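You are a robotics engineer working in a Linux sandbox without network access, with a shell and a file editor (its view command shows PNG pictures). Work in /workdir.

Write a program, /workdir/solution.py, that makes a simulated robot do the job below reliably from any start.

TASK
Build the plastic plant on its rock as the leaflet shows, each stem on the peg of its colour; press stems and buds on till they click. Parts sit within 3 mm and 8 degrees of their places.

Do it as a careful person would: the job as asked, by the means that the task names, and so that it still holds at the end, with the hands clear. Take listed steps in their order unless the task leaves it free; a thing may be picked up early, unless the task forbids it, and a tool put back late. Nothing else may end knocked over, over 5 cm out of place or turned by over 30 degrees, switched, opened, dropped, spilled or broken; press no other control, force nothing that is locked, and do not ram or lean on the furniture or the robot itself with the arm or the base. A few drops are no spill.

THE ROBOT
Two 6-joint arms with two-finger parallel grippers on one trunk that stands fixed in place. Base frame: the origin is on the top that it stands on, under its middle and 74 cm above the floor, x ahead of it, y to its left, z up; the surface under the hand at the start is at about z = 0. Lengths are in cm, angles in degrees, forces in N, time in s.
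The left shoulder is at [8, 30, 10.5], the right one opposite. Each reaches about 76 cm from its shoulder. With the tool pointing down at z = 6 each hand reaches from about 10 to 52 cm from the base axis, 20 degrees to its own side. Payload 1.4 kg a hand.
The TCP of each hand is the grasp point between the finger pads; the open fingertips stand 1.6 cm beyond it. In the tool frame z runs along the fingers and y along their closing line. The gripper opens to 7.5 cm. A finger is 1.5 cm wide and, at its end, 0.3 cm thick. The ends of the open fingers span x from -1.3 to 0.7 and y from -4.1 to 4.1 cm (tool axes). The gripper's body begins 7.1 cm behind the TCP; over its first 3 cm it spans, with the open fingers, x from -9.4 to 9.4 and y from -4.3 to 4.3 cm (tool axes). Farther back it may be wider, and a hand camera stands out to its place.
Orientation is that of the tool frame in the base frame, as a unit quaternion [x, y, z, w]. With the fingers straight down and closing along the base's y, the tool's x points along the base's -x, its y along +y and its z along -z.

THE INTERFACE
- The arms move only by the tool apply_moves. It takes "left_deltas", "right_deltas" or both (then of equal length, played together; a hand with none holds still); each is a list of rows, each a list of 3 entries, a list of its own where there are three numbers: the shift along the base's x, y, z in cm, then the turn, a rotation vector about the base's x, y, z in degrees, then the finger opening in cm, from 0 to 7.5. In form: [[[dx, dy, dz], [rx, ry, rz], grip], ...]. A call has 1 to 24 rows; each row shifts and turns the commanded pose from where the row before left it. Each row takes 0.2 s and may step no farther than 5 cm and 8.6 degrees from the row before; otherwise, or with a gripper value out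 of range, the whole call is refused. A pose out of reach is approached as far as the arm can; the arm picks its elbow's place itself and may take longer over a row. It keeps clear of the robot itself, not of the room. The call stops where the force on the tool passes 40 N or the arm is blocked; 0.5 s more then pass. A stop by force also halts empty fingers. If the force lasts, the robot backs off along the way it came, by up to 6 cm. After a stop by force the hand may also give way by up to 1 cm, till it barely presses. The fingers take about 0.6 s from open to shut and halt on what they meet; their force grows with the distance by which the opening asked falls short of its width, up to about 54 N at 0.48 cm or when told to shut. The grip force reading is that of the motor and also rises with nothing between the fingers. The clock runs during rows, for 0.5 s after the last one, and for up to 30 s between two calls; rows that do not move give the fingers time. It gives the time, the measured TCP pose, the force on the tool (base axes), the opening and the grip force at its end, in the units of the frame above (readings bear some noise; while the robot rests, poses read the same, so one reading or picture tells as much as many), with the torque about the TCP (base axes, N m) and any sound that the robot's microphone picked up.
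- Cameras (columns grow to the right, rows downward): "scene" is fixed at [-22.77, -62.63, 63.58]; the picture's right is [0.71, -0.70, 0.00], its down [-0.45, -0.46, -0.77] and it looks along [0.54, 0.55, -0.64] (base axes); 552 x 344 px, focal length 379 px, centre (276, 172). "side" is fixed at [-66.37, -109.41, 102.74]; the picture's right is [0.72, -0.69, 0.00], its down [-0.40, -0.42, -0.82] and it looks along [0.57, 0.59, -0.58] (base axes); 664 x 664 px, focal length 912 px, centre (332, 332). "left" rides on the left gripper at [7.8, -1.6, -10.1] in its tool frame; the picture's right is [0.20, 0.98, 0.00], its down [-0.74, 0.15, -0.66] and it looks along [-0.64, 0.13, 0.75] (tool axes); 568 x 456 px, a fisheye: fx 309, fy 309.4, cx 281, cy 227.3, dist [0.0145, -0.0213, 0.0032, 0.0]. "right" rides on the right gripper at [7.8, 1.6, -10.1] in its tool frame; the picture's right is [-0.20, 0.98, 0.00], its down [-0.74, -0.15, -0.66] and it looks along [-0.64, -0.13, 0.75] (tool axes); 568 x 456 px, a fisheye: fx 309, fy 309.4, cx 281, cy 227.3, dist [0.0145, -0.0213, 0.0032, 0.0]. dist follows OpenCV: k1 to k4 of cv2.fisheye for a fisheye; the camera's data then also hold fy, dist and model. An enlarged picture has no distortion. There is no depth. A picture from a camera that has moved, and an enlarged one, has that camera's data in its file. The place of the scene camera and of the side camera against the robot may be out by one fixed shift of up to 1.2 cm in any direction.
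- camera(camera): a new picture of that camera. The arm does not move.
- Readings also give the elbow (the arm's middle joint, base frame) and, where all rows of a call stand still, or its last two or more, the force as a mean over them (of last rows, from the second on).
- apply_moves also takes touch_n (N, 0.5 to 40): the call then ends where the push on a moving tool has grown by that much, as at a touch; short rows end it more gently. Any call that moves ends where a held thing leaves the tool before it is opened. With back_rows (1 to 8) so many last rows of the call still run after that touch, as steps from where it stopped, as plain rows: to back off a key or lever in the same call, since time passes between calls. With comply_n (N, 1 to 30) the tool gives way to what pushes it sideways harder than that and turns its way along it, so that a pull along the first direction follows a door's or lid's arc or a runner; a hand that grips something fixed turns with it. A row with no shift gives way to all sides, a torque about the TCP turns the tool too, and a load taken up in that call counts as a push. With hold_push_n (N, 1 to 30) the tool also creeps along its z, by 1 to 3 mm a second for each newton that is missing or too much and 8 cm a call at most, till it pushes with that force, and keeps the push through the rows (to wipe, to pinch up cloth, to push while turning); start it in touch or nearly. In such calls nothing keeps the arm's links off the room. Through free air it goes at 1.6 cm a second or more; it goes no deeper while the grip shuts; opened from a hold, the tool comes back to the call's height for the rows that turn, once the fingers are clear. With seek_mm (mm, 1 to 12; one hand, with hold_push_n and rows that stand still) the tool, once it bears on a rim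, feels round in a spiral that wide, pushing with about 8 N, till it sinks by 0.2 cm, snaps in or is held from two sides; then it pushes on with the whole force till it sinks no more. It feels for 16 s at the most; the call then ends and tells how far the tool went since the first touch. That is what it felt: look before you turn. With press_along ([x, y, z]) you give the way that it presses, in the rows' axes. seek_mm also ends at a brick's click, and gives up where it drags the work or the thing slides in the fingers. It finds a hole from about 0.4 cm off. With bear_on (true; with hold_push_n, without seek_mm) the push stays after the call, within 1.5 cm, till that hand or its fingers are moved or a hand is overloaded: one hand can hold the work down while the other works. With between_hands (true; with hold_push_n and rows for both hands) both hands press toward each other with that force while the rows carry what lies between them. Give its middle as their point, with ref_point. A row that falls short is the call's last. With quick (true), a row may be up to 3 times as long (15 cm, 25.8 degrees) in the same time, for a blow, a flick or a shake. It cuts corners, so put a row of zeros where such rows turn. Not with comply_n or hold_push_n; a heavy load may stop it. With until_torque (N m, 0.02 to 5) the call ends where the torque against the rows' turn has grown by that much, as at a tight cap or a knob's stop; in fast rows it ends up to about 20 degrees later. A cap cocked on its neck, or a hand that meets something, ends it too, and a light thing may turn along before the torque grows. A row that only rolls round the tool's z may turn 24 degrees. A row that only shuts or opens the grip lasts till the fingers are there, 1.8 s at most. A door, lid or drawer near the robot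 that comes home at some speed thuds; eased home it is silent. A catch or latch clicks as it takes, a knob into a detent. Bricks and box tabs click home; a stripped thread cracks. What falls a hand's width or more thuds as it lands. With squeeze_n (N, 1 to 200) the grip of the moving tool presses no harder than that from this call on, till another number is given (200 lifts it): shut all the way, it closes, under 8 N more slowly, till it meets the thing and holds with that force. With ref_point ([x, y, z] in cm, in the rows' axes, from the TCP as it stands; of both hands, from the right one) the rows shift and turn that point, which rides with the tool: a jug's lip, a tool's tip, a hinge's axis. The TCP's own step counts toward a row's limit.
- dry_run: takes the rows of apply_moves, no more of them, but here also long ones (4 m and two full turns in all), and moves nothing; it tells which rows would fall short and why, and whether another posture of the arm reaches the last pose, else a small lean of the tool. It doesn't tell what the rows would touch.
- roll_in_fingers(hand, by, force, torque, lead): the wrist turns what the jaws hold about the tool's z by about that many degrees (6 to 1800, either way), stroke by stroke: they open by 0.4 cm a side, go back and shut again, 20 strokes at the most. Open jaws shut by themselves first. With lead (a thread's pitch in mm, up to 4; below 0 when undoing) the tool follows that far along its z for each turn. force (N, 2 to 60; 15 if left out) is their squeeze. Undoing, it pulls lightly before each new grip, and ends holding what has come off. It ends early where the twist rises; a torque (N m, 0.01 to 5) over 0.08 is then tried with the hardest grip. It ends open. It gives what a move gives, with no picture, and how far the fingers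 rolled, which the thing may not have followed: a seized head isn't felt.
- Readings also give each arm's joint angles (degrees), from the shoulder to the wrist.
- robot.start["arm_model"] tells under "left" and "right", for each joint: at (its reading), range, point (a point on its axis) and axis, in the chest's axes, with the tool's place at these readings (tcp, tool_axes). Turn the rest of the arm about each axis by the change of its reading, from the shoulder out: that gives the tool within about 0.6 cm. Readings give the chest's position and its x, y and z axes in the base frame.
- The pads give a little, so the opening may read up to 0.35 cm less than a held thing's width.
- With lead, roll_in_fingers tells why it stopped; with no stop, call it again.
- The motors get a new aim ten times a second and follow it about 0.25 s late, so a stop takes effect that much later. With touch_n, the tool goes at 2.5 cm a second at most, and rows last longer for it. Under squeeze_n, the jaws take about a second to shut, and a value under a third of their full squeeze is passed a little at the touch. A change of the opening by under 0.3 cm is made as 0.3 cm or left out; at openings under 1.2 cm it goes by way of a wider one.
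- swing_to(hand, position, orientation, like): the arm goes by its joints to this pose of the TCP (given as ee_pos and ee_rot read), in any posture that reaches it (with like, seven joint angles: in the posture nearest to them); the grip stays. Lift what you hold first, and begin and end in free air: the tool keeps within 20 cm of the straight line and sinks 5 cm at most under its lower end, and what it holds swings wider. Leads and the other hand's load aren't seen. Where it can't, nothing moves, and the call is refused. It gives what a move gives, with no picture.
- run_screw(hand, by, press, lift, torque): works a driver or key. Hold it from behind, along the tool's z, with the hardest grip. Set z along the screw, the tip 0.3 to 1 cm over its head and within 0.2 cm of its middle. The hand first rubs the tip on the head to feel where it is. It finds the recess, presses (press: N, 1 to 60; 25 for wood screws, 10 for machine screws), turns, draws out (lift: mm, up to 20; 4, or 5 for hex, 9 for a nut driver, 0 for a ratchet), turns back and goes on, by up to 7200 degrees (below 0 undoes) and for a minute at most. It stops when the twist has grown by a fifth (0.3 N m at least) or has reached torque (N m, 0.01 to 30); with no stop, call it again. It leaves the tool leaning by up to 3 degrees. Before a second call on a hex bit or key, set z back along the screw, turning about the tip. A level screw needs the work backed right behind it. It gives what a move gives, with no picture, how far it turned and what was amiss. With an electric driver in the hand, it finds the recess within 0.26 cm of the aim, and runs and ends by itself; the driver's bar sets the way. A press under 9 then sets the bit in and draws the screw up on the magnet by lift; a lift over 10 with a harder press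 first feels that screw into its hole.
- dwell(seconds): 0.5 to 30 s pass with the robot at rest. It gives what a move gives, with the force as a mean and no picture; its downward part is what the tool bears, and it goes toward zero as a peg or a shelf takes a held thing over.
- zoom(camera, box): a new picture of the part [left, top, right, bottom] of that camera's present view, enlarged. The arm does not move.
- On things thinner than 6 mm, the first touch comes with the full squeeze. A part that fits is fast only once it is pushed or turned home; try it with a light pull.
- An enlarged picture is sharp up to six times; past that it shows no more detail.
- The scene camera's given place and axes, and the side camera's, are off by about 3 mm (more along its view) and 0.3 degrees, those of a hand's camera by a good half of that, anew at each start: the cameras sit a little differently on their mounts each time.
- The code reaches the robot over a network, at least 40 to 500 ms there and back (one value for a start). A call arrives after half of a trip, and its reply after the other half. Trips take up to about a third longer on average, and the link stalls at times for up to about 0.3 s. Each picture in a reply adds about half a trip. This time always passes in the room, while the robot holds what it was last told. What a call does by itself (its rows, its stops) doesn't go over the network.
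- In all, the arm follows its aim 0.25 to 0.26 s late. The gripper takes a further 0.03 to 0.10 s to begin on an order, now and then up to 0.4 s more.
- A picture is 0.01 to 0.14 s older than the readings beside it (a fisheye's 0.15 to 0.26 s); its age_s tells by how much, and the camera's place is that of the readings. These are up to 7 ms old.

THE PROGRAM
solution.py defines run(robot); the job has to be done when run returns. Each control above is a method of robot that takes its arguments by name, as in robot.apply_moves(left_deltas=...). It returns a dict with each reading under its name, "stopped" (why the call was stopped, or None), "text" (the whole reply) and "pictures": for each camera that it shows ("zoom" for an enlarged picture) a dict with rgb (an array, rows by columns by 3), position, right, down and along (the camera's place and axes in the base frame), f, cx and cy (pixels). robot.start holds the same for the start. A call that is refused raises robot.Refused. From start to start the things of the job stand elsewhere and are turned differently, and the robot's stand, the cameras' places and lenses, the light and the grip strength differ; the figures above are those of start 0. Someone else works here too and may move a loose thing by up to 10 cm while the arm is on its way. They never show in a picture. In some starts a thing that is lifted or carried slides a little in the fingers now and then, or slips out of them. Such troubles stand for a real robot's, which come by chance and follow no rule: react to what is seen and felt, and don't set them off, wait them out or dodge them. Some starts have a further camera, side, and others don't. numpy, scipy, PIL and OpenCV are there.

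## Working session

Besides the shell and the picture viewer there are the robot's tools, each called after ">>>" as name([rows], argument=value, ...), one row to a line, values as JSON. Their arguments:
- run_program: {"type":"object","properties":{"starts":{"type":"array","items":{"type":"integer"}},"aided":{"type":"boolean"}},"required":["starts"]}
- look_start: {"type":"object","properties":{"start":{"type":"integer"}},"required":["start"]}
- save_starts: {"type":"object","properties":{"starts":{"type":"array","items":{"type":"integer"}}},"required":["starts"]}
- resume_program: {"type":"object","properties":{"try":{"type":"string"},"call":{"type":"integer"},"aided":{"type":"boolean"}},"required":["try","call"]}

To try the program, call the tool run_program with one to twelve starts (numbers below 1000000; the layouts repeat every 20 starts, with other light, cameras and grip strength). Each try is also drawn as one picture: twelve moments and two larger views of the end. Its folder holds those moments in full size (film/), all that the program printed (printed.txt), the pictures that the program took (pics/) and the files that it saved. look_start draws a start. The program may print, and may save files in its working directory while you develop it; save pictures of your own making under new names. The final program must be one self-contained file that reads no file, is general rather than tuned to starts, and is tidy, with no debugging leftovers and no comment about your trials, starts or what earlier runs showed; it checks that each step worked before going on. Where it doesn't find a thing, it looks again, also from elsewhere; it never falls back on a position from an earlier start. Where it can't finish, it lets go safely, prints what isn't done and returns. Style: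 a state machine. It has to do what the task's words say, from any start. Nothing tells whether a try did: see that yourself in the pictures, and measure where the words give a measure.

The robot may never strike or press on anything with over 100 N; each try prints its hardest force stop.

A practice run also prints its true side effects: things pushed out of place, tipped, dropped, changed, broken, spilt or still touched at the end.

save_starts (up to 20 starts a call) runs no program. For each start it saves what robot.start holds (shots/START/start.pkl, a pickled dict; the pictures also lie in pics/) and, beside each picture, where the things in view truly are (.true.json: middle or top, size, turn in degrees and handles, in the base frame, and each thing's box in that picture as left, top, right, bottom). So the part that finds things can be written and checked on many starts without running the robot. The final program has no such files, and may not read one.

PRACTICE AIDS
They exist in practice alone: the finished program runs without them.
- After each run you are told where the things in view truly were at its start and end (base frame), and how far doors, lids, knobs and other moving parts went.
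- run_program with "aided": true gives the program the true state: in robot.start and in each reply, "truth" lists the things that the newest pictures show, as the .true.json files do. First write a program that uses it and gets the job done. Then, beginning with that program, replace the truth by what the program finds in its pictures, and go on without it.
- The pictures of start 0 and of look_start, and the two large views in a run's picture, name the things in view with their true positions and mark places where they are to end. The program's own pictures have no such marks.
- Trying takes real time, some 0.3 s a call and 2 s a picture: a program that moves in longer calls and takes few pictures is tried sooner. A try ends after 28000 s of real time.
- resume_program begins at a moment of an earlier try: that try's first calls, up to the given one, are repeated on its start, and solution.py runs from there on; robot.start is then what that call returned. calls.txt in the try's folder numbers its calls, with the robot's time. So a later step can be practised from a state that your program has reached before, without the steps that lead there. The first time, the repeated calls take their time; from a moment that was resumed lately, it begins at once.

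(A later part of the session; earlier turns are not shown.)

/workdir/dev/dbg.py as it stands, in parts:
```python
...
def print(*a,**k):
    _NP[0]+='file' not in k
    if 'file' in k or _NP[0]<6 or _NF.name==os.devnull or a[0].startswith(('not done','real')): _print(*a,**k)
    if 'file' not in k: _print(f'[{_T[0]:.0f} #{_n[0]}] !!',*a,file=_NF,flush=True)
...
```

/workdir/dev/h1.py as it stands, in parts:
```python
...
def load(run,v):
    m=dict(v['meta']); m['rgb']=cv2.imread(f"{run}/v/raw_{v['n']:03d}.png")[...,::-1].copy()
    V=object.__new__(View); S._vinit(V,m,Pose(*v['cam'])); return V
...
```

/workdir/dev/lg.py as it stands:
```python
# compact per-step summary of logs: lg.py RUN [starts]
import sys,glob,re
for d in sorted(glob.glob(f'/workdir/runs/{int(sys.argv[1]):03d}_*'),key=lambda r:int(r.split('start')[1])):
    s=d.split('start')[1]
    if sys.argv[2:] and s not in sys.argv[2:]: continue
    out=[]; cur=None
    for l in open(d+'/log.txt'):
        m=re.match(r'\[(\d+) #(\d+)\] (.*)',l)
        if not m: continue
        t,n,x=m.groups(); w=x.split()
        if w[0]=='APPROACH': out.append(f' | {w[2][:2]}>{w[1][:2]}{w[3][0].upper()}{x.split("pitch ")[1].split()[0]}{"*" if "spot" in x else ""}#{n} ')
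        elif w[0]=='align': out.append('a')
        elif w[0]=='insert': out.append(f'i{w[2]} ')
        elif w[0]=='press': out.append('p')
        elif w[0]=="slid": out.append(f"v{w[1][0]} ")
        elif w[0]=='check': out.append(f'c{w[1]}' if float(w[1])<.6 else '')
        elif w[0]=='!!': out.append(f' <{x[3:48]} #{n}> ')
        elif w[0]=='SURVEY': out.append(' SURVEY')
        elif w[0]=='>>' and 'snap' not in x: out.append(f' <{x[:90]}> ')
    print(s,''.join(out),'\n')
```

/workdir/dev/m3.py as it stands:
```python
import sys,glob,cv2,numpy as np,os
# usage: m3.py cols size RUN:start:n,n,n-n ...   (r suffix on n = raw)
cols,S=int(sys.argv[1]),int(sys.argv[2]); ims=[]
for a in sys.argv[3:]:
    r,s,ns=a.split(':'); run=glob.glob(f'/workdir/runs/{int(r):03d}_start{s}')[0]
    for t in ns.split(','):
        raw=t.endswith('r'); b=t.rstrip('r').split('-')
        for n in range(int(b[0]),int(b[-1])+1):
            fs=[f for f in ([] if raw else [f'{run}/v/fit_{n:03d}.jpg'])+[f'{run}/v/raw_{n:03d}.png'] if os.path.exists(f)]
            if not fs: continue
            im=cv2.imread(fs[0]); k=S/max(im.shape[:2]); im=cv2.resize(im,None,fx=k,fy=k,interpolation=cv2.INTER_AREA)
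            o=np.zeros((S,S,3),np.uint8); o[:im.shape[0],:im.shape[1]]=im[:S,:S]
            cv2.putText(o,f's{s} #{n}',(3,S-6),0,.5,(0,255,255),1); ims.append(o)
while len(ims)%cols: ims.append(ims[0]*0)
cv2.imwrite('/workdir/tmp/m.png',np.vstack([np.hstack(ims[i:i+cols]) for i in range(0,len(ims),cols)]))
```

>>> run_program(starts=[1,3,4,5,8,9,10,12])

```text
start 1: the program ran to its end; ended at 1628 s after 906 calls; force stops 0; side effects: none; picture: runs/025_start1/film.png
truly, at the start (base frame, cm): cast rock base middle [33.3, -7.7, 1.4], turned -90.0 degrees; broad green leaf ring middle [45.4, 9.0, 1.3], turned 90.0 degrees; feathery teal leaf ring middle [45.4, 16.9, 1.3], turned 113.0 degrees; feathery teal leaf ring middle [36.4, 17.0, 1.3], turned 136.0 degrees; red leaf ring middle [33.8, -32.4, 1.3], turned 159.0 degrees; small yellow leaf ring middle [33.9, -40.4, 1.3], turned -178.0 degrees; broad green leaf ring middle [36.4, 24.9, 1.3], turned 101.0 degrees; broad green leaf ring middle [36.4, 9.1, 1.3], turned 124.0 degrees; feathery teal leaf ring middle [27.4, 24.9, 1.3], turned 147.0 degrees; feathery teal leaf ring middle [27.4, 17.0, 1.3], turned 170.0 degrees; red leaf ring middle [21.2, -50.6, 0.9], turned -130.0 degrees; small yellow leaf ring middle [34.0, -24.4, 1.3], turned -144.0 degrees; broad green leaf ring middle [27.4, 9.1, 1.3], turned 112.0 degrees; red leaf ring middle [26.8, -24.3, 1.3], turned 135.0 degrees; small yellow leaf ring middle [26.9, -32.4, 1.3], turned 158.0 degrees; black plant stem middle [46.1, -40.5, 6.3], turned -90.0 degrees
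truly, at the end (base frame, cm): cast rock base middle [33.3, -7.7, 1.4], turned -90.0 degrees; broad green leaf ring middle [45.4, 9.0, 1.3], turned 90.0 degrees; feathery teal leaf ring middle [45.4, 16.9, 1.3], turned 113.0 degrees; feathery teal leaf ring middle [33.3, -7.7, 9.9], turned 105.0 degrees; red leaf ring middle [33.1, -14.7, 6.3], turned -167.0 degrees; small yellow leaf ring middle [33.2, -14.8, 8.1], turned -129.0 degrees; broad green leaf ring middle [33.3, -7.7, 6.3], turned 55.0 degrees; broad green leaf ring middle [33.3, -7.7, 4.5], turned 91.0 degrees; feathery teal leaf ring middle [27.4, 24.9, 1.3], turned 147.0 degrees; feathery teal leaf ring middle [33.3, -7.7, 8.1], turned 141.0 degrees; red leaf ring middle [33.4, -7.8, 11.7], turned -40.0 degrees; small yellow leaf ring middle [33.3, -7.7, 13.5], turned -99.0 degrees; broad green leaf ring middle [33.2, -14.7, 4.5], turned 90.0 degrees; red leaf ring middle [26.8, -24.3, 1.3], turned 135.0 degrees; small yellow leaf ring middle [26.9, -32.4, 1.3], turned 158.0 degrees; black plant stem middle [46.1, -40.5, 6.3], turned -90.0 degrees
approach: the part is not where it was
approach: the part is not where it was
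approach: the part is not where it was
approach: the part is not where it was
approach: the part is not where it was
not done at the black peg: black stem, green ring, teal ring, teal ring, red ring, yellow ring, purple bud
real time 1762 cpu 111

start 3: the program ran to its end; ended at 1647 s after 833 calls; force stops 1, the hardest at 51 N; side effects: none; picture: runs/025_start3/film.png
truly, at the start (base frame, cm): cast rock base middle [33.0, 2.0, 1.4], turned -90.0 degrees; broad green leaf ring middle [45.0, 18.8, 1.3], turned 90.0 degrees; feathery teal leaf ring middle [45.0, 26.7, 1.3], turned 113.0 degrees; feathery teal leaf ring middle [36.0, 26.7, 1.3], turned 136.0 degrees; red leaf ring middle [33.7, -22.7, 1.3], turned 159.0 degrees; small yellow leaf ring middle [33.8, -30.7, 1.3], turned -178.0 degrees; broad green leaf ring middle [36.0, 34.6, 1.3], turned 101.0 degrees; broad green leaf ring middle [36.0, 18.8, 1.3], turned 124.0 degrees; feathery teal leaf ring middle [27.0, 34.6, 1.3], turned 147.0 degrees; feathery teal leaf ring middle [27.0, 26.7, 1.3], turned 170.0 degrees; red leaf ring middle [16.2, -30.4, 0.9], turned -34.0 degrees; small yellow leaf ring middle [33.8, -14.7, 1.3], turned -144.0 degrees; broad green leaf ring middle [27.0, 18.8, 1.3], turned 112.0 degrees; red leaf ring middle [26.6, -14.6, 1.3], turned 135.0 degrees; small yellow leaf ring middle [26.7, -22.7, 1.3], turned 158.0 degrees; black plant stem middle [46.0, -30.7, 6.3], turned -90.0 degrees
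truly, at the end (base frame, cm): cast rock base middle [33.0, 2.0, 1.4], turned -90.0 degrees; broad green leaf ring middle [33.0, 2.0, 6.3], turned 57.0 degrees; feathery teal leaf ring middle [33.0, 9.0, 8.1], turned 80.0 degrees; feathery teal leaf ring middle [33.0, 9.0, 6.3], turned 116.0 degrees; red leaf ring middle [32.9, -5.0, 6.3], turned -170.0 degrees; small yellow leaf ring middle [33.0, 1.9, 13.5], turned -102.0 degrees; broad green leaf ring middle [33.0, -5.0, 4.5], turned 29.0 degrees; broad green leaf ring middle [33.0, 9.0, 4.5], turned 90.0 degrees; feathery teal leaf ring middle [33.0, 1.9, 8.1], turned 80.0 degrees; feathery teal leaf ring middle [33.0, 1.9, 9.9], turned 105.0 degrees; red leaf ring middle [33.1, 2.0, 11.7], turned 10.0 degrees; small yellow leaf ring middle [33.0, -5.1, 8.1], turned -132.0 degrees; broad green leaf ring middle [33.0, 2.0, 4.5], turned 91.0 degrees; red leaf ring middle [32.9, 9.1, 9.9], turned 139.0 degrees; small yellow leaf ring middle [32.9, 9.0, 11.7], turned -170.0 degrees; black plant stem middle [33.0, 9.0, 7.7], turned -29.0 degrees
approach: the part is not where it was
grasp: the fingers did not close on the part
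grasp: the fingers did not close on the part
recover: the pose is out of reach
survey: the arm was stopped: stopped in row 7 (right hand): the force on the tool passed its limit at 51 N (the readings are from after the stop); the commanded pose is now the measured one
not done at the brown peg: pink bud
real time 1736 cpu 82

start 4: the program ran to its end; ended at 1556 s after 717 calls; force stops 0; side effects: none; picture: runs/025_start4/film.png
truly, at the start (base frame, cm): cast rock base middle [33.4, 2.4, 1.4], turned -90.0 degrees; broad green leaf ring middle [45.5, 19.1, 1.3], turned 90.0 degrees; feathery teal leaf ring middle [45.5, 27.0, 1.3], turned 113.0 degrees; feathery teal leaf ring middle [36.5, 27.0, 1.3], turned 136.0 degrees; red leaf ring middle [34.0, -22.3, 1.3], turned 159.0 degrees; small yellow leaf ring middle [34.1, -30.3, 1.3], turned -178.0 degrees; broad green leaf ring middle [36.6, 34.9, 1.3], turned 101.0 degrees; broad green leaf ring middle [36.5, 19.1, 1.3], turned 124.0 degrees; feathery teal leaf ring middle [27.6, 35.0, 1.3], turned 147.0 degrees; feathery teal leaf ring middle [27.5, 27.1, 1.3], turned 170.0 degrees; red leaf ring middle [25.3, -39.7, 0.9], turned -156.0 degrees; small yellow leaf ring middle [34.2, -14.3, 1.3], turned -144.0 degrees; broad green leaf ring middle [27.5, 19.2, 1.3], turned 112.0 degrees; red leaf ring middle [27.0, -14.2, 1.3], turned 135.0 degrees; small yellow leaf ring middle [27.0, -22.3, 1.3], turned 158.0 degrees; black plant stem middle [46.3, -30.4, 6.3], turned -90.0 degrees
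truly, at the end (base frame, cm): cast rock base middle [33.4, 2.4, 1.4], turned -90.0 degrees; broad green leaf ring middle [33.5, 2.4, 6.3], turned 55.0 degrees; feathery teal leaf ring middle [33.4, 2.4, 9.9], turned 46.0 degrees; feathery teal leaf ring middle [33.4, 2.3, 8.1], turned 80.0 degrees; red leaf ring middle [33.3, -4.7, 6.3], turned -163.0 degrees; small yellow leaf ring middle [33.4, 2.4, 13.5], turned -146.0 degrees; broad green leaf ring middle [33.5, 2.3, 4.5], turned 30.0 degrees; broad green leaf ring middle [33.4, -4.6, 4.5], turned 93.0 degrees; feathery teal leaf ring middle [27.6, 35.0, 1.3], turned 147.0 degrees; feathery teal leaf ring middle [27.5, 27.1, 1.3], turned 170.0 degrees; red leaf ring middle [25.3, -39.7, 0.9], turned -156.0 degrees; small yellow leaf ring middle [33.4, -4.6, 8.1], turned -128.0 degrees; broad green leaf ring middle [27.5, 19.2, 1.3], turned 112.0 degrees; red leaf ring middle [33.3, 2.5, 11.7], turned 164.0 degrees; small yellow leaf ring middle [27.0, -22.2, 1.3], turned 158.0 degrees; black plant stem middle [42.1, -23.0, 0.9], turned 83.0 degrees
insert: the left hand's camera does not see the part
align: the black stem's tip is not in sight
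insert: the left hand's camera does not see the part
align: the black stem's tip is not in sight
align: the black stem's tip is not in sight
not done at the black peg: black stem, green ring, teal ring, teal ring, red ring, yellow ring, purple bud
real time 1733 cpu 69

start 5: the program ran to its end; ended at 2260 s after 1176 calls; force stops 0; side effects: none; picture: runs/025_start5/film.png
truly, at the start (base frame, cm): cast rock base middle [33.0, -8.0, 1.4], turned -90.0 degrees; broad green leaf ring middle [45.0, 8.8, 1.3], turned 90.0 degrees; feathery teal leaf ring middle [45.0, 16.7, 1.3], turned 113.0 degrees; feathery teal leaf ring middle [36.0, 16.7, 1.3], turned 136.0 degrees; red leaf ring middle [33.7, -32.7, 1.3], turned 159.0 degrees; small yellow leaf ring middle [33.8, -40.7, 1.3], turned -178.0 degrees; broad green leaf ring middle [36.0, 24.6, 1.3], turned 101.0 degrees; broad green leaf ring middle [36.0, 8.8, 1.3], turned 124.0 degrees; feathery teal leaf ring middle [27.0, 24.6, 1.3], turned 147.0 degrees; feathery teal leaf ring middle [27.0, 16.7, 1.3], turned 170.0 degrees; red leaf ring middle [11.4, -41.2, 0.9], turned 61.0 degrees; small yellow leaf ring middle [33.8, -24.7, 1.3], turned -144.0 degrees; broad green leaf ring middle [27.0, 8.8, 1.3], turned 112.0 degrees; red leaf ring middle [26.6, -24.6, 1.3], turned 135.0 degrees; small yellow leaf ring middle [26.7, -32.7, 1.3], turned 158.0 degrees; black plant stem middle [46.0, -40.7, 6.3], turned -90.0 degrees
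truly, at the end (base frame, cm): cast rock base middle [33.0, -8.0, 1.4], turned -90.0 degrees; broad green leaf ring middle [33.0, -8.1, 6.3], turned 57.0 degrees; feathery teal leaf ring middle [33.0, -8.1, 8.1], turned 85.0 degrees; feathery teal leaf ring middle [33.0, -0.9, 6.3], turned 114.0 degrees; red leaf ring middle [32.9, -15.0, 6.3], turned -170.0 degrees; small yellow leaf ring middle [33.0, -15.0, 8.1], turned -132.0 degrees; broad green leaf ring middle [33.0, -1.0, 4.5], turned 29.0 degrees; broad green leaf ring middle [33.1, -8.0, 4.5], turned 151.0 degrees; feathery teal leaf ring middle [33.0, -8.1, 9.9], turned 118.0 degrees; feathery teal leaf ring middle [33.0, -0.9, 8.1], turned 141.0 degrees; red leaf ring middle [26.3, 9.4, 1.3], turned -18.0 degrees; small yellow leaf ring middle [30.8, -3.8, 3.7], turned -47.0 degrees; broad green leaf ring middle [33.0, -15.0, 4.5], turned 90.0 degrees; red leaf ring middle [32.9, -1.0, 9.9], turned -179.0 degrees; small yellow leaf ring middle [33.0, -1.0, 11.7], turned -125.0 degrees; black plant stem middle [33.0, -1.0, 7.7], turned -24.0 degrees
grasp: the fingers did not close on the part
grasp: the fingers did not close on the part
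grasp: the fingers did not close on the part
grasp: the fingers did not close on the part
grasp: the fingers did not close on the part
not done at the brown peg: red ring, yellow ring, pink bud
real time 2255 cpu 120

start 8: the program ran to its end; ended at 2244 s after 1203 calls; force stops 0; side effects: none; picture: runs/025_start8/film.png
truly, at the start (base frame, cm): cast rock base middle [33.0, 2.0, 1.4], turned -90.0 degrees; broad green leaf ring middle [45.0, 18.8, 1.3], turned 90.0 degrees; feathery teal leaf ring middle [45.0, 26.7, 1.3], turned 113.0 degrees; feathery teal leaf ring middle [36.0, 26.7, 1.3], turned 136.0 degrees; red leaf ring middle [33.7, -22.7, 1.3], turned 159.0 degrees; small yellow leaf ring middle [33.8, -30.7, 1.3], turned -178.0 degrees; broad green leaf ring middle [36.0, 34.6, 1.3], turned 101.0 degrees; broad green leaf ring middle [36.0, 18.8, 1.3], turned 124.0 degrees; feathery teal leaf ring middle [27.0, 34.6, 1.3], turned 147.0 degrees; feathery teal leaf ring middle [27.0, 26.7, 1.3], turned 170.0 degrees; red leaf ring middle [17.9, -39.5, 0.9], turned 59.0 degrees; small yellow leaf ring middle [33.8, -14.7, 1.3], turned -144.0 degrees; broad green leaf ring middle [27.0, 18.8, 1.3], turned 112.0 degrees; red leaf ring middle [26.6, -14.6, 1.3], turned 135.0 degrees; small yellow leaf ring middle [26.7, -22.7, 1.3], turned 158.0 degrees; black plant stem middle [46.0, -30.7, 6.3], turned -90.0 degrees
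truly, at the end (base frame, cm): cast rock base middle [33.0, 2.0, 1.4], turned -90.0 degrees; broad green leaf ring middle [33.0, 2.0, 6.3], turned 56.0 degrees; feathery teal leaf ring middle [33.0, 2.0, 9.9], turned 46.0 degrees; feathery teal leaf ring middle [33.0, 2.0, 8.1], turned 78.0 degrees; red leaf ring middle [32.8, -5.1, 6.3], turned -166.0 degrees; small yellow leaf ring middle [33.0, 2.0, 13.5], turned -144.0 degrees; broad green leaf ring middle [33.0, -5.0, 4.5], turned 30.0 degrees; broad green leaf ring middle [33.0, 2.0, 4.5], turned 90.0 degrees; feathery teal leaf ring middle [27.0, 34.6, 1.3], turned 147.0 degrees; feathery teal leaf ring middle [27.0, 26.7, 1.3], turned 170.0 degrees; red leaf ring middle [17.9, -39.5, 0.9], turned 59.0 degrees; small yellow leaf ring middle [32.9, -5.0, 8.1], turned -129.0 degrees; broad green leaf ring middle [27.0, 18.8, 1.3], turned 112.0 degrees; red leaf ring middle [32.9, 2.0, 11.7], turned 165.0 degrees; small yellow leaf ring middle [26.7, -22.7, 1.3], turned 158.0 degrees; black plant stem middle [18.4, -2.9, 0.5], turned 71.0 degrees
align: the arm was stopped: stopped in row 5 (right hand): the held thing left the tool; the commanded pose is now the measured one
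choose: no black stem is in sight
choose: no black stem is in sight
choose: no black stem is in sight
choose: no black stem is in sight
not done at the black peg: black stem, green ring, teal ring, teal ring, red ring, yellow ring, purple bud
real time 2218 cpu 138

start 9: the program ran to its end; ended at 1567 s after 786 calls; force stops 0; side effects: none; picture: runs/025_start9/film.png
truly, at the start (base frame, cm): cast rock base middle [33.0, 2.0, 1.4], turned -90.0 degrees; broad green leaf ring middle [45.0, 18.8, 1.3], turned 90.0 degrees; feathery teal leaf ring middle [45.0, 26.7, 1.3], turned 113.0 degrees; feathery teal leaf ring middle [36.0, 26.7, 1.3], turned 136.0 degrees; red leaf ring middle [33.7, -22.7, 1.3], turned 159.0 degrees; small yellow leaf ring middle [33.8, -30.7, 1.3], turned -178.0 degrees; broad green leaf ring middle [36.0, 34.6, 1.3], turned 101.0 degrees; broad green leaf ring middle [36.0, 18.8, 1.3], turned 124.0 degrees; feathery teal leaf ring middle [27.0, 34.6, 1.3], turned 147.0 degrees; feathery teal leaf ring middle [27.0, 26.7, 1.3], turned 170.0 degrees; red leaf ring middle [26.6, -30.7, 1.3], turned -167.0 degrees; small yellow leaf ring middle [33.8, -14.7, 1.3], turned -144.0 degrees; broad green leaf ring middle [27.0, 18.8, 1.3], turned 112.0 degrees; red leaf ring middle [26.6, -14.6, 1.3], turned 135.0 degrees; small yellow leaf ring middle [26.7, -22.7, 1.3], turned 158.0 degrees; black plant stem middle [46.0, -30.7, 6.3], turned -90.0 degrees
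truly, at the end (base frame, cm): cast rock base middle [33.0, 2.0, 1.4], turned -90.0 degrees; broad green leaf ring middle [33.0, 2.0, 6.3], turned 56.0 degrees; feathery teal leaf ring middle [33.0, 9.0, 8.1], turned 78.0 degrees; feathery teal leaf ring middle [33.0, 9.0, 6.3], turned 115.0 degrees; red leaf ring middle [32.8, -5.0, 6.3], turned -167.0 degrees; small yellow leaf ring middle [33.0, 8.9, 11.7], turned -126.0 degrees; broad green leaf ring middle [33.0, -5.0, 4.5], turned 29.0 degrees; broad green leaf ring middle [33.0, 9.0, 4.5], turned 89.0 degrees; feathery teal leaf ring middle [33.0, 2.0, 9.9], turned 47.0 degrees; feathery teal leaf ring middle [33.0, 2.0, 8.1], turned 142.0 degrees; red leaf ring middle [33.0, 1.8, 11.7], turned -90.0 degrees; small yellow leaf ring middle [33.0, -5.0, 8.1], turned -130.0 degrees; broad green leaf ring middle [33.0, 2.0, 4.5], turned 91.0 degrees; red leaf ring middle [33.0, 9.1, 9.9], turned 138.0 degrees; small yellow leaf ring middle [33.0, 2.0, 13.5], turned -144.0 degrees; black plant stem middle [33.0, 9.0, 7.7], turned -34.0 degrees
align: the right hand's camera does not see the part
align: the part sits askew in the fingers
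real time 1741 cpu 75

start 10: the program ran to its end; ended at 1759 s after 884 calls; force stops 0; side effects: none; picture: runs/025_start10/film.png
truly, at the start (base frame, cm): cast rock base middle [33.0, 2.0, 1.4], turned -90.0 degrees; broad green leaf ring middle [45.0, 18.8, 1.3], turned 90.0 degrees; feathery teal leaf ring middle [45.0, 26.7, 1.3], turned 113.0 degrees; feathery teal leaf ring middle [36.0, 26.7, 1.3], turned 136.0 degrees; red leaf ring middle [33.7, -22.7, 1.3], turned 159.0 degrees; small yellow leaf ring middle [33.8, -30.7, 1.3], turned -178.0 degrees; broad green leaf ring middle [36.0, 34.6, 1.3], turned 101.0 degrees; broad green leaf ring middle [36.0, 18.8, 1.3], turned 124.0 degrees; feathery teal leaf ring middle [27.0, 34.6, 1.3], turned 147.0 degrees; feathery teal leaf ring middle [27.0, 26.7, 1.3], turned 170.0 degrees; red leaf ring middle [16.4, -37.0, 0.9], turned -12.0 degrees; small yellow leaf ring middle [33.8, -14.7, 1.3], turned -144.0 degrees; broad green leaf ring middle [27.0, 18.8, 1.3], turned 112.0 degrees; red leaf ring middle [26.6, -14.6, 1.3], turned 135.0 degrees; small yellow leaf ring middle [26.7, -22.7, 1.3], turned 158.0 degrees; black plant stem middle [46.0, -30.7, 6.3], turned -90.0 degrees
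truly, at the end (base frame, cm): cast rock base middle [33.0, 2.0, 1.4], turned -90.0 degrees; broad green leaf ring middle [33.0, 2.0, 6.3], turned 55.0 degrees; feathery teal leaf ring middle [33.0, 9.0, 8.1], turned 77.0 degrees; feathery teal leaf ring middle [33.0, 9.0, 6.3], turned 112.0 degrees; red leaf ring middle [32.9, -5.1, 6.3], turned -167.0 degrees; small yellow leaf ring middle [33.0, 9.0, 11.7], turned -126.0 degrees; broad green leaf ring middle [33.0, -5.0, 4.5], turned 30.0 degrees; broad green leaf ring middle [33.0, 9.0, 4.5], turned 87.0 degrees; feathery teal leaf ring middle [33.0, 2.0, 8.1], turned 79.0 degrees; feathery teal leaf ring middle [33.0, 2.0, 9.9], turned 105.0 degrees; red leaf ring middle [33.1, 2.0, 11.7], turned 9.0 degrees; small yellow leaf ring middle [33.0, -5.0, 8.1], turned -129.0 degrees; broad green leaf ring middle [33.0, 2.0, 4.5], turned 90.0 degrees; red leaf ring middle [33.0, 9.1, 9.9], turned 135.0 degrees; small yellow leaf ring middle [33.0, 2.0, 13.5], turned -148.0 degrees; black plant stem middle [33.0, 9.0, 7.7], turned -38.0 degrees
approach: the part is not where it was
real time 2024 cpu 88

start 12: the program ran to its end; ended at 2040 s after 854 calls; force stops 0; side effects: none; picture: runs/025_start12/film.png
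truly, at the start (base frame, cm): cast rock base middle [33.0, 2.0, 1.4], turned -90.0 degrees; broad green leaf ring middle [45.0, 18.8, 1.3], turned 90.0 degrees; feathery teal leaf ring middle [45.0, 26.7, 1.3], turned 113.0 degrees; feathery teal leaf ring middle [36.0, 26.7, 1.3], turned 136.0 degrees; red leaf ring middle [33.7, -22.7, 1.3], turned 159.0 degrees; small yellow leaf ring middle [33.8, -30.7, 1.3], turned -178.0 degrees; broad green leaf ring middle [36.0, 34.6, 1.3], turned 101.0 degrees; broad green leaf ring middle [36.0, 18.8, 1.3], turned 124.0 degrees; feathery teal leaf ring middle [27.0, 34.6, 1.3], turned 147.0 degrees; feathery teal leaf ring middle [27.0, 26.7, 1.3], turned 170.0 degrees; red leaf ring middle [23.5, -39.4, 0.9], turned 69.0 degrees; small yellow leaf ring middle [33.8, -14.7, 1.3], turned -144.0 degrees; broad green leaf ring middle [27.0, 18.8, 1.3], turned 112.0 degrees; red leaf ring middle [26.6, -14.6, 1.3], turned 135.0 degrees; small yellow leaf ring middle [26.7, -22.7, 1.3], turned 158.0 degrees; black plant stem middle [46.0, -30.7, 6.3], turned -90.0 degrees
truly, at the end (base frame, cm): cast rock base middle [33.0, 2.0, 1.4], turned -89.0 degrees; broad green leaf ring middle [33.0, 2.0, 6.3], turned 55.0 degrees; feathery teal leaf ring middle [32.9, 9.0, 8.1], turned 79.0 degrees; feathery teal leaf ring middle [32.9, 8.9, 6.3], turned 115.0 degrees; red leaf ring middle [33.0, -5.1, 6.3], turned -166.0 degrees; small yellow leaf ring middle [32.9, 8.9, 11.7], turned -124.0 degrees; broad green leaf ring middle [32.9, 9.0, 4.5], turned 29.0 degrees; broad green leaf ring middle [33.0, -5.0, 4.5], turned 90.0 degrees; feathery teal leaf ring middle [33.0, 2.0, 8.1], turned 77.0 degrees; feathery teal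 leaf ring middle [33.0, 2.0, 9.9], turned 104.0 degrees; red leaf ring middle [32.9, 2.0, 11.7], turned 164.0 degrees; small yellow leaf ring middle [33.0, -5.1, 8.1], turned -128.0 degrees; broad green leaf ring middle [33.0, 2.0, 4.5], turned 89.0 degrees; red leaf ring middle [32.8, 9.1, 9.9], turned 138.0 degrees; small yellow leaf ring middle [33.0, 1.9, 13.5], turned -143.0 degrees; black plant stem middle [32.9, 9.0, 7.7], turned -28.0 degrees
approach: the part is not where it was
approach: the part is not where it was
survey: row 8 steps farther than a row can; nothing moved
survey: row 10 steps farther than a row can; nothing moved
survey: row 7 steps farther than a row can; nothing moved
not done at the black peg: purple bud
not done at the brown peg: pink bud
real time 2004 cpu 81
```

```bash
cd /workdir; ls runs | tail -8; sed -i 's/elif w\[0\]==.pressed.*/elif w[0]=="slid": out.append(f"v{w[1][0]} ")/' dev/lg.py; python3 dev/lg.py 25 | cut -c1-2600
```

```text
025_start1
025_start10
025_start12
025_start3
025_start4
025_start5
025_start8
025_start9
1  SURVEY | wh>whR22#59 aaai0.41 ppp | bl>blR22#71  <approach: the part is not where it was #72>  SURVEY | bl>blR22#106  <approach: the part is not where it was #107>  SURVEY | bl>blR22#139  <approach: the part is not where it was #140>  SURVEY | bl>blR22#173  <approach: the part is not where it was #174>  SURVEY | bl>blR22#206  <approach: the part is not where it was #207>  SURVEY | bl>blR22#241  <approach: the part is not where it was #242>  SURVEY | bl>blR22#276  <approach: the part is not where it was #277>  | br>brR22#277 aaaaai0.43 ppp | gr>whR22#293 aaai0.54  | gr>brR22#305 aaaai0.47 v6  | gr>brL30#319 aaaaaai0.39 v5 c0.47 | te>brR22#338 aai0.37 v4  | te>brL30#348 aai0.82 v2  | re>whR22#358 aai0.27  | re>brR22#368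 aaai0.50  | ye>whR22#380 aaaai0.48  | ye>brR22#394 aai0.52  | or>whR38#404 aai0.17 i0.63 pp | pi>brR22#415 aaaai0.34 pp <not done at the black peg: black stem, green  #429>  <real time 1762 cpu 111 #429>  

3  SURVEY | wh>whR22#38 aai0.52 ppp | bl>blR22#48 aai0.40 ppp | br>brR22#58 aaai0.44 pp | gr>whL22#70 aai0.74  | gr>blL22#80 aai0.69 v3  | gr>brL22#90 aai0.47 v6  | gr>brL22#100 aaai0.64 v5 c0.51 | te>blL22#112 aai0.43 v4  | te>blL22#122 aai0.38 v2  | te>brL22#132 aai0.26 v4  | te>brL22#142 aai0.51 v2  | re>whR22#152 aai0.28  | re>blL22#162 aaaai0.58  | re>brR-15*#176  | re>brR30#178 aai0.57  | ye>whR22#188 aai0.31  | ye>blR30#198  <approach: the part is not where it was #199>  SURVEY | ye>blL30#213 aaaaai0.26  | ye>brR30#229 aaai0.42  | or>whR22#241 aai0.34 ppp | pu>blR30#251  <cannot go on as held #254>  <   >> None ['right hand out of reach, approached as far as the arm can: row 10 (row 10: th>  | pu>blL22#254 aai0.25 pp | pi>brR78#264  | pi>brR58#265  <grasp: the fingers did not close on the part #266>  SURVEY | pi>brR88#269  <   >> None ['right hand out of reach, approached as far as the arm can: row 1 (row 1: join>  <   >> None ['right hand out of reach, approached as far as the arm can: row 1 (row 1: join>  <   >> None ['right hand out of reach, approached as far as the arm can: row 1 (row 1: join>  <   >> None ['right hand out of reach, approached as far as the arm can: row 2 (row 2: join>  <   >> None ['right hand out of reach, approached as far as the arm can: row 1 (row 1: join>  <   >> None ['right hand out of reach, approached as far as the arm can: row 1 (row 1: join>  <   >> None ['right hand out of reach, approached as far as the arm can: row 1 (row 1: join>  <   >> None ['right hand out of reach, approached as far as the arm can: row 1 (row 1: join>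  <   >> None ['right hand out of reach, approached as far as the arm can: row 1 (row 1: join>  <   >> None ['right hand out of reach, approached as far as the arm can: row 1 (row 1: join>  <grasp: the fingers did not close on the part #270>  <recover: the pose is out of reach #270>  SURVEY <   >> stopped in row 7 (right hand): the force on the tool passed its limit at 51 N (the r>  <survey: the arm was stopped: stopped in row 7 #270>  SURVEY <   >> None ['stops so far: 1, the hardest at 51 N']>  <   >> None ['stops so far: 1, the hardest at 51 N']>  <   >> None ['stops so far: 1, the hardest at 51 N']>  <   >> None ['stops so far: 1, the hardest at 51 N']>  | pi>brR88#273  <   >> None ['stops so far: 1, the hardest at 51 N']>  | pi>brR78#274  <   >> None ['stops so far: 1, the hardest at 51 N']>  <   >> None ['stops so far: 1, the hardest at 51 N']>  <   >> None ['right hand out of reach, approached as far as the arm can: row 10 (row 10: jo>  <grasp: row 1 steps farther than a row can; no #27

4  SURVEY | wh>whR22#39 aaai1.18 ppp | bl>blR22#51 aaa <insert: the left hand's camera does not see t #62> a <align: the black stem's tip is not in sight #68> aaaaaa <insert: the left hand's camera does not see t #83>  <align: the black stem's tip is not in sight #87> a <align: the black stem's tip is not in sight #93> aa <align: the black stem's tip is not in sight #101> a <align: the black stem's tip is not in sight #107>  | br>brR22#107 aaaai0.95 pppp | gr>whL22#121 aai0.52  | gr>brL22#131 aai0.57 v6  | gr>brL22#141 aai0.46 v5 c0.52 | te>brL22#151  <approach: the part is not where it was #152>  SURVEY | te>brL22#162 aai0.26 v4  | te>brL22#172 aai0.18 i1.06 v2  | re>whR22#183 aai0.94  | re>brL22#193 aaai0.07 i0.71  | ye>whR22#206 aai0.60  | ye>brR30#216 aai0.58  | or>whR22#226 aaai0.59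 pppppp | pi>brR68#238  | pi>brR58#239 aaaai0.55  <no click #253>  | pi>brL22#253 pp <not done at the black peg: black stem, green  #255>  <real time 1733 cpu 69 #255>  

5  SURVEY | wh>whR22#47 aaai0.53 ppp | bl>blR22#59 aaaaai0.73 pppp | br>brR22#75 aai0.32 pppp | gr>whR22#85 aaai0.38  | gr>blL22#97 aaai1.04 v4  | gr>brR22#109 aai0.26 v6  | gr>brL30#119 aai0.83 v5 c0.50 | te>blL22#130 aai0.56 v4  | te>blL22#140 aai0.62 v2  | te>brL30#150 aaai0.58 v4  | te>brL30#162 aai0.97 v2  | re>whR22#172 aaai0.14 i0.82  | re>blR22#185 aai0.52  | re>brR-0*#195  | re>brR22#197  <grasp: the fingers did not close on the part #198>  SURVEY | re>brR22#213  <grasp: the fingers did not close on the part #214>  SURVEY | re>brR22#230  <grasp: the fingers did not close on the part #231>  SURVEY | re>brR22#248  <grasp: the fingers did not close on the part #249>  SURVEY | re>brR22#265  <grasp: the fingers did not close on the part #266>  SURVEY | re>brR22#282  <grasp: the fingers did not close on the part #283>  SURVEY | re>brR22#299  <grasp: the fingers did not close on the part #300>  | ye>whR22#300 aaaaaaaaai-0.05 i0.46  | ye>blR22#325 aaaaaaaaaaaa <align: the part does not come to rest over th #353> aaaaaaaaaaaa <align: the part does not come to rest over th #379>  <   >> stopped in row 24 (right hand): the held thing left the tool; the commanded pose is >  <carry: the arm was stopped: stopped in row 24 #381>  SURVEY | ye>blR22#394 aai0.52  | or>whR22#404 aaai0.42 pp | pu>blR22#416 aaai0.34 pp <not done at the brown peg: red ring, yellow r #428>  <real time 2255 cpu 120 #428>  

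8  SURVEY | wh>whR22#37 aaai0.59 ppp | bl>blR22#49 a <   >> stopped in row 5 (right hand): the held thing left the tool; the commanded pose is n>  <align: the arm was stopped: stopped in row 5  #55>  SURVEYc0.13c0.11 <choose: no black stem is in sight #102>  SURVEYc0.13c0.12 <choose: no black stem is in sight #148>  SURVEYc0.13c0.12 <choose: no black stem is in sight #196>  SURVEYc0.14c0.11 <choose: no black stem is in sight #244>  SURVEYc0.14c0.11 <choose: no black stem is in sight #292>  SURVEYc0.13c0.11 <choose: no black stem is in sight #339>  | br>brR22#339 aaai0.82 pppp | gr>whL22#351  <cannot go on as held #354>  | gr>whL22#354 aaaai0.60  | gr>brL22#368 aai0.72 v6  | gr>brL22#378  <approach: the part is not where it was #379>  SURVEY | gr>brL22#390 aaai0.87 v5 c0.51 | te>brL22#402 aaaai1.12 v4  | te>brL22#416 aai1.03 v2  | re>whR22#426 aai0.78  | re>brR22#436 aaaaai1.64  | ye>whR22#452 aai0.78  | ye>brR22#462 aaaaaaaaai1.15  | or>whR22#486 aai0.66 ppp | pi>brR22#496 aaaaaaai0.58 pppp <not done at the black peg: black stem, green  #516>  <real time 2218 cpu 138 #516>  

9  SURVEY | wh>whR22#42 aai0.84 ppp | bl>blR22#52 aai0.80 ppp | br>brR22#62 aaai0.71 pppp | gr>whL22#74 aaai0.65  | gr>blL22#86 aaai0.64 v4  | gr>brL22#98 aai0.52 v6  | gr>brL22#108 aaaai0.68 v5 c0.50c0.56 | te>blL22#123 ai0.58 v4  | te>blL22#131 aaai0.52 v2  | te>brL22#143  <align: the right hand's camera does not see t #149> aai0.43 v4  | te>brL22#157 aai0.56 v2  | re>whR22#167 aai0.73  | re>blL22#177 aai0.38  | re>brR22#187 aaaai0.65  | ye>whR22#201 aai0.67  | ye>blR30#211 aai0.79  | ye>brR22#221 aai0.63  | or>whR22#231 aai0.59 pp | pu>blR30#241 aaai0.42 pp | pi>brR78#253  | pi>brR88#254 a <align: the part sits askew in the fingers #260> aai0.50  <no click #268>  | pi>brL22#268 ppp <real time 1741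 cpu 75 #270>  

10  SURVEY | wh>whR22#38  <approach: the part is not where it was #39>  SURVEY | wh>whR22#73 aaai0.56 ppp | bl>blR22#85 aaai0.49 pppp | br>brR22#97 aai0.52 ppp | gr>whL22#107 aai0.57  | gr>blL22#117 aai0.82 v4  | gr>brL22#127 aaai0.58 v6  | gr>brL22#139 aai0.91 v5 c0.52 | te>blL22#149 aaai0.74 v4  | te>blL22#161 aaai0.60 v2  | te>brL22#173 aai0.76 v4  | te>brL22#183 aai0.92 v2  | re>whR22#193 aaai0.67  | re>blL22#205 aai0.60  | re>brR-15*#215  | re>brR30#217 aai0.72  | ye>whR22#227 aai0.62  | ye>blR30#237 aaai0.36  | ye>brR30#249 aaaai0.31  | or>whR22#263 aaai0.58 pppppp <no click #275>  | or>whR22#275 ppppppp <no click #277>  | or>whR22#277  | pu>blR88*#279  | pu>blR78#281 aai-0.30 i0.29  <no click #292>  | pu>blL22#292 ppppppp | pi>brR30#294 aaaai0.21 i0.58 pp <real time 2024 cpu 88 #309>  

12  SURVEY | wh>whR22#36 aaai0.93 ppp | bl>blR22#48 aaai0.49 ppp | br>brR22#60 aaai0.76 pppp | gr>whL22#72 aaai0.84  | gr>blL22#84 aaai0.56 v4  | gr>brL22#96 aaai0.82 v6  | gr>brL22#108 aaai0.91 v5 c0.50 | te>blL22#120 aaaai0.62 v4  | te>blL22#134 aaaai0.42 v2 c0.57 | te>brL22#148 aaaai0.71 v4  | te>brL22#162 aai0.69 v2  | re>whR22#172 aaai0.66  | re>blL22#184 aaai0.55  | re>brR22#196 aai0.69  | ye>whR22#206 aai0.60  | ye>blR30#216 aaai0.80  | ye>brR22#228  <approach: the part is not where it was #229>  SURVEY | ye>brR22#235 aai0.46  | or>whR22#245 aaai0.62 pp | pu>blR30#257  <cannot go on as held #260>  <   >> None ['right hand out of reach, approached as far as the arm can: row 10 (row 10: th>  <   >> None ['right hand out of reach, approached as far as the arm can: row 7 (row 7: the >  <   >> None ['right hand out of reach, approached as far as the arm can: row 1 (row 1: the >  | pu>blL22#260  <approach: the part is not where it was #261>  SURVEY <   >> None ['right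 hand out of reach, approached as far as the arm can: row 2 (row 2: join>  <   >> None ['right hand out of reach, approached as far as the arm can: row 1 (row 1: join>  <   >> None ['right hand out of reach, approached as far as the arm can: row 4 (row 4: join>  <survey: row 8 steps farther than a row can; n #267>  SURVEY <   >> None ['right hand out of reach, approached as far as the arm can: row 1 (row 1: join>  <   >> None ['right hand out of reach, approached as far as the arm can: row 6 (row 6: join>  <survey: row 10 steps farther than a row can;  #270>  SURVEY <   >> None ['right hand out of reach, approached as far as the arm can: row 2 (row 2: join>  <survey: row 7 steps farther than a row can; n #272>  SURVEY <   >> None ["right hand out of reach, approached as far as the arm can: row 4 (row 4: the >  <survey: row 6 steps farther than a row can; n #274>  SURVEY <   >> None ["right hand out of reach, approached as far as the arm can: row 5 (row 5: the >  <survey: row 6 steps farther than a row can; n #276>  | pi>brR22#276  <   >> None ["right hand out of reach, approached as far as the arm can: row 5 (row 5: the >  <   >> None ['right hand out of reach, approached as far as the arm can: row 21 (row 21: jo>  <   >> None ['right hand out of reach, approached as far as the arm can: row 1 (row 1: join>  | pi>brR-85*#277  <approach: row 1 steps farther than a row can; #277>  SURVEY <   >> None ['right hand out of reach, approached as far as the arm can: row 1 (row 1: join>  <   >> None ['right hand out of reach, approached as far as the arm can: row 2 (row 2: join>  <   >> None ['right h
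```

```bash
cd /workdir; grep -n -m1 -B8 -A12 "cannot go on as held" runs/025_start12/log.txt | cut -c1-420; echo; grep -n -A12 "APPROACH brown pink right.*88" runs/025_start3/log.txt | head -14 | cut -c1-420
```

```text
335-[1770 #257] CONFIRM
336-[1770 #257] CHOOSE
337-[1770 #257] call 739
338-[1770 #257] APPROACH black purple right [ 39.99 -18.3    0.41] pitch 30 
339-[1776 #258] GRASP
340-[1790 #259] load 0.86 [-0.01 -0.01 -0.09] turn 5 1.82
341-[1790 #259] CARRY
342-[1796 #260] load 0.85 [ 0.03 -0.01  0.  ] turn 1 1.82
343:[1796 #260] !! cannot go on as held
344-[1796 #260] SET_DOWN
345-[1806 #260]    >> None ['right hand out of reach, approached as far as the arm can: row 10 (row 10: the arm would meet the other arm; short by 0.9 cm and 0.0 degrees)']
346-[1809 #260]    >> None ['right hand out of reach, approached as far as the arm can: row 7 (row 7: the arm would meet the other arm; short by 1.1 cm and 0.0 degrees)']
347-[1810 #260]    >> None ['right hand out of reach, approached as far as the arm can: row 1 (row 1: the arm would meet the other arm; short by 0.8 cm and 3.0 degrees)']
348-[1834 #260] CHOOSE
349-[1834 #260] call 761
350-[1834 #260] APPROACH black purple left [26.03 19.14  0.43] pitch 22 
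351-[1848 #261] !! approach: the part is not where it was
352-[1848 #261] RECOVER
353-[1848 #261] SURVEY
354-[1850 #261]    >> None ['right hand out of reach, approached as far as the arm can: row 2 (row 2: joint 4 at its end (1 is at the shoulder); short by 0.5 cm and 0.0 degrees)']
355-[1862 #263]    >> None ['right hand out of reach, approached as far as the arm can: row 1 (row 1: joint 4 at its end (1 is at the shoulder); short by 4.1 cm and 4.0 degrees)']

373:[1588 #269] APPROACH brown pink right [ 38.58 -29.18   1.94] pitch 88 
374-[1589 #269]    >> None ['right hand out of reach, approached as far as the arm can: row 1 (row 1: joint 4 at its end (1 is at the shoulder); short by 0.6 cm and 1.0 degrees)']
375-[1590 #269]    >> None ['right hand out of reach, approached as far as the arm can: row 1 (row 1: joint 4 at its end (1 is at the shoulder); short by 0.9 cm and 1.0 degrees)']
376-[1590 #270] GRASP
377-[1591 #270]    >> None ['right hand out of reach, approached as far as the arm can: row 1 (row 1: joint 4 at its end (1 is at the shoulder); short by 2.3 cm and 3.0 degrees)']
378-[1596 #270]    >> None ['right hand out of reach, approached as far as the arm can: row 2 (row 2: joint 4 at its end (1 is at the shoulder); short by 2.0 cm and 6.0 degrees)']
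379-[1597 #270]    >> None ['right hand out of reach, approached as far as the arm can: row 1 (row 1: joint 4 at its end (1 is at the shoulder); short by 2.2 cm and 7.0 degrees)']
380-[1598 #270]    >> None ['right hand out of reach, approached as far as the arm can: row 1 (row 1: joint 4 at its end (1 is at the shoulder); short by 2.1 cm and 6.0 degrees)']
381-[1599 #270]    >> None ['right hand out of reach, approached as far as the arm can: row 1 (row 1: joint 4 at its end (1 is at the shoulder); short by 2.0 cm and 6.0 degrees)']
382-[1600 #270]    >> None ['right hand out of reach, approached as far as the arm can: row 1 (row 1: joint 4 at its end (1 is at the shoulder); short by 2.0 cm and 6.0 degrees)']
383-[1600 #270]    >> None ['right hand out of reach, approached as far as the arm can: row 1 (row 1: joint 4 at its end (1 is at the shoulder); short by 2.0 cm and 7.0 degrees)']
384-[1601 #270]    >> None ['right hand out of reach, approached as far as the arm can: row 1 (row 1: joint 4 at its end (1 is at the shoulder); short by 3.2 cm and 4.0 degrees)']
385-[1612 #270] !! grasp: the fingers did not close on the part
--
```

```bash
cd /workdir; python3 - <<'E'
import pickle,numpy as np
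np.set_printoptions(precision=1,suppress=True,linewidth=200)
for s,a,b in((12,259,261),(3,253,255),(3,269,270)):
    M=pickle.load(open(f'runs/025_start{s}/moves.pkl','rb'))
    print(s)
    for m in [m for m in M if a<=m['n']<=b and m['side']=='right'][:11]: print(m['n'],len(m['aims']),m['aim'],m['m'],m['force'])
E
python3 - <<'E'
import pickle
s=pickle.load(open('/workdir/shots/3/start.pkl','rb'))
for k,v in s['arm_model']['right'].items():
    print(k,[(j.get('range')) for j in v] if k=='joints' else '')
E
```

```text
12
259 21 [ -0.2 -31.3 107.   69.6  87.7   0.2] [  1.2 -32.  107.4  69.6  88.3   0.8] [-1.   0.4 -1.4]
260 40 [68.9 47.6 49.5 55.  96.5 18.1] [69.4 37.  58.5 56.2 95.7 15.7] [-1.3 -8.2 -3.1]
260 11 [68.9 45.5 57.  47.9 96.5 18.1] [69.3 35.3 63.6 50.  96.4 16.4] [-1.3 -3.9  0.4]
260 9 [68.9 45.5 57.  42.9 96.9 18.1] [69.3 35.4 63.5 49.9 97.1 16.4] [-0.9 -3.8 -0.1]
260 9 [68.9 45.5 57.  40.3 96.9 18.1] [69.3 35.5 63.6 46.3 97.4 16.5] [-0.2  0.5  1. ]
260 9 [68.9 45.5 57.  39.  96.9 18.1] [69.3 35.5 64.4 44.4 97.4 16.5] [0.9 1.1 1.7]
260 9 [68.9 45.5 57.  37.7 96.9 18.1] [69.3 35.6 64.4 43.2 97.5 16.5] [-1.8 -4.3 -1.4]
260 9 [68.9 45.5 57.  37.4 96.9 18.1] [69.2 35.5 63.7 43.  97.6 16.6] [-0.1 -2.3  0.2]
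260 24 [68.9 44.  57.  37.4 96.9 18.1] [69.3 34.8 63.2 43.4 97.7 16.6] [-0.5 -1.7 -1.2]
260 0 [68.9 44.  57.  37.4 96.9 18.1] [69.3 34.7 63.4 43.2 97.6 16.6] [-0.3 -1.6 -0.7]
260 13 [73.1 16.2 85.1 40.6 99.7 19.8] [ 73.9   9.6  84.4  49.7 100.7  19.3] [1.3 0.  0.3]
3
253 20 [ -0.9 -29.  105.6  73.7  87.2  -0.5] [ -1.6 -28.6 105.8  73.3  86.7  -1.4] [-0.3 -0.8 -0.4]
254 40 [67.4 48.3 51.7 55.9 95.4 15.3] [67.8 41.3 58.3 56.6 94.5 13.2] [-2.7 -7.7 -3. ]
254 9 [67.4 46.5 58.5 49.1 95.4 15.3] [67.6 41.3 63.8 48.9 95.2 14.2] [ 1.   0.6 -0.1]
254 9 [67.4 46.5 58.5 44.8 95.4 15.3] [67.6 41.3 63.7 45.  95.  14.3] [-1.6 -3.9 -1.7]
254 15 [67.4 46.  58.5 44.8 95.4 15.3] [67.6 40.8 63.8 45.  95.2 14.3] [-2.1 -4.2 -2.2]
254 0 [67.4 46.  58.5 44.8 95.4 15.3] [67.6 40.9 63.5 45.1 95.2 14.3] [-1.1 -3.5 -1.5]
254 11 [70.  26.2 81.  42.6 96.4 16.3] [70.3 22.1 82.7 44.6 96.3 15.3] [1.  2.5 0.3]
254 34 [ -0.9 -29.  105.6  73.7  87.2  -0.5] [ -6.3 -29.1 101.   79.1  84.2  -6.5] [-1.9 -0.4 -3.2]
3
269 25 [ 13.5  39.   73.2  84.5  99.1 -35.6] [ 41.2 -12.1  84.   87.   86.2  -5.6] [-1.3 -0.8 -3.4]
270 34 [ 13.2  29.7  85.7  72.8  96.  -44.2] [ 28.6  -3.7  90.3  81.6  86.8 -22.8] [ 0.1 -0.8  0.1]
270 9 [ 13.2  29.7  85.7  83.5 130.3 -44.2] [ 28.8  -2.9  88.6  87.   90.3 -23. ] [-2.8 -2.1 -3.9]
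270 9 [ 13.2  29.7  85.7  88.4 147.  -44.2] [ 28.8  -3.   88.6  87.1  90.4 -23.1] [-2.  -1.8 -2.1]
270 9 [ 13.2  29.7  85.7  90.3 163.1 -44.2] [ 28.9  -3.   88.5  87.2  90.8 -23.2] [-2.6 -2.5 -3.1]
270 9 [ 13.2  29.7  85.7  92.4 179.3 -44.2] [ 29.1  -2.9  88.4  87.2  91.3 -23.4] [-2.6 -1.6 -2.7]
270 9 [ 13.2  29.7  85.7  94.7 195.6 -44.2] [ 29.6  -2.7  88.4  87.3  91.8 -23.3] [-3.  -2.2 -3.6]
270 9 [ 13.2  29.7  85.7  97.  212.3 -44.2] [ 29.6  -2.7  88.5  87.2  91.9 -23.4] [-2.1 -2.4 -3.1]
270 57 [ 13.2  49.9  85.7  97.  212.3 -44.2] [ 23.6  51.3  62.   89.7  88.  -29.2] [-0.8  2.  15.1]
270 0 [ 13.2  49.9  85.7  97.  212.3 -44.2] [ 23.1  51.3  62.5  89.2  88.4 -31. ] [1.  1.1 9.5]
270 0 [ 13.2  49.9  85.7  97.  212.3 -44.2] [ 23.4  50.7  62.8  89.5  87.  -30.4] [-1.6  1.4 12.7]
at 
range 
point 
axis 
slides 
tcp 
tool_axes 
```

```bash
cd /workdir; python3 dev/m3.py 5 300 25:1:72,107 25:10:39 25:4:152 25:4:53,58-62,68 25:8:52-55; grep -n -A14 "APPROACH black black" runs/025_start4/log.txt | head -16 | cut -c1-150;  grep -n -A12 "APPROACH black black" runs/025_start8/log.txt | head -14 | cut -c1-200
```

```text
25:[164 #51] APPROACH black black right [ 46.65 -29.95   0.42] pitch 22 
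26-[169 #52] GRASP
27-[179 #53] load 0.83 [ 0.3   0.16 -0.16] turn 3 0.33
28-[179 #53] CARRY
29-[184 #54] load 0.91 [ 0.06 -0.   -0.02] turn 1 0.33
30-[202 #55] ALIGN
31-[202 #57] align 0 [ 0.13 -0.12 -0.68] [ 3.3 -3.2 -0. ] miss 0.19 gap 0.68
32-[214 #59] align 1 [-0.13 -0.01 -0.53] [-0.3  0.4  0. ] miss 0.10 gap 0.52
33-[217 #61] align 2 [-0.05 -0.06 -0.52] [-0.2  0.2  0. ] miss 0.01 gap 0.52
34-[217 #61] INSERT
35-[221 #62] !! insert: the left hand's camera does not see the part
36-[221 #62] RECOVER
37-[232 #62] CARRY
38-[240 #63] load 0.91 [-0.11  0.02  0.12] turn 3 0.33
39-[260 #64] ALIGN
25:[137 #49] APPROACH black black right [ 46.47 -29.9    0.41] pitch 22 
26-[142 #50] GRASP
27-[153 #51] load 0.94 [-0.06 -0.17 -0.28] turn 1 0.28
28-[153 #51] CARRY
29-[158 #52] load 1.00 [ 0.16 -0.02 -0.12] turn 1 0.28
30-[175 #53] ALIGN
31-[175 #55] align 0 [ 0.47  0.44 -1.85] [ 2.9 -2.7  0. ] miss 0.94 gap 1.85
32-[179 #55]    >> stopped in row 5 (right hand): the held thing left the tool; the commanded pose is now the measured one ['stopped in row 5 (right hand): the held thing left the tool; the commanded 
33-[179 #55] !! align: the arm was stopped: stopped in row 5 (right hand): the held thing left the tool; the commanded pose is now the measured one
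34-[179 #55] RECOVER
35-[183 #55] SURVEY
36-[352 #101] check 0.13 [ 0.27 -0.68  0.12] spin -0
37-[362 #102] check 0.11 [ 0.12  0.6  -0.18] spin 0
```

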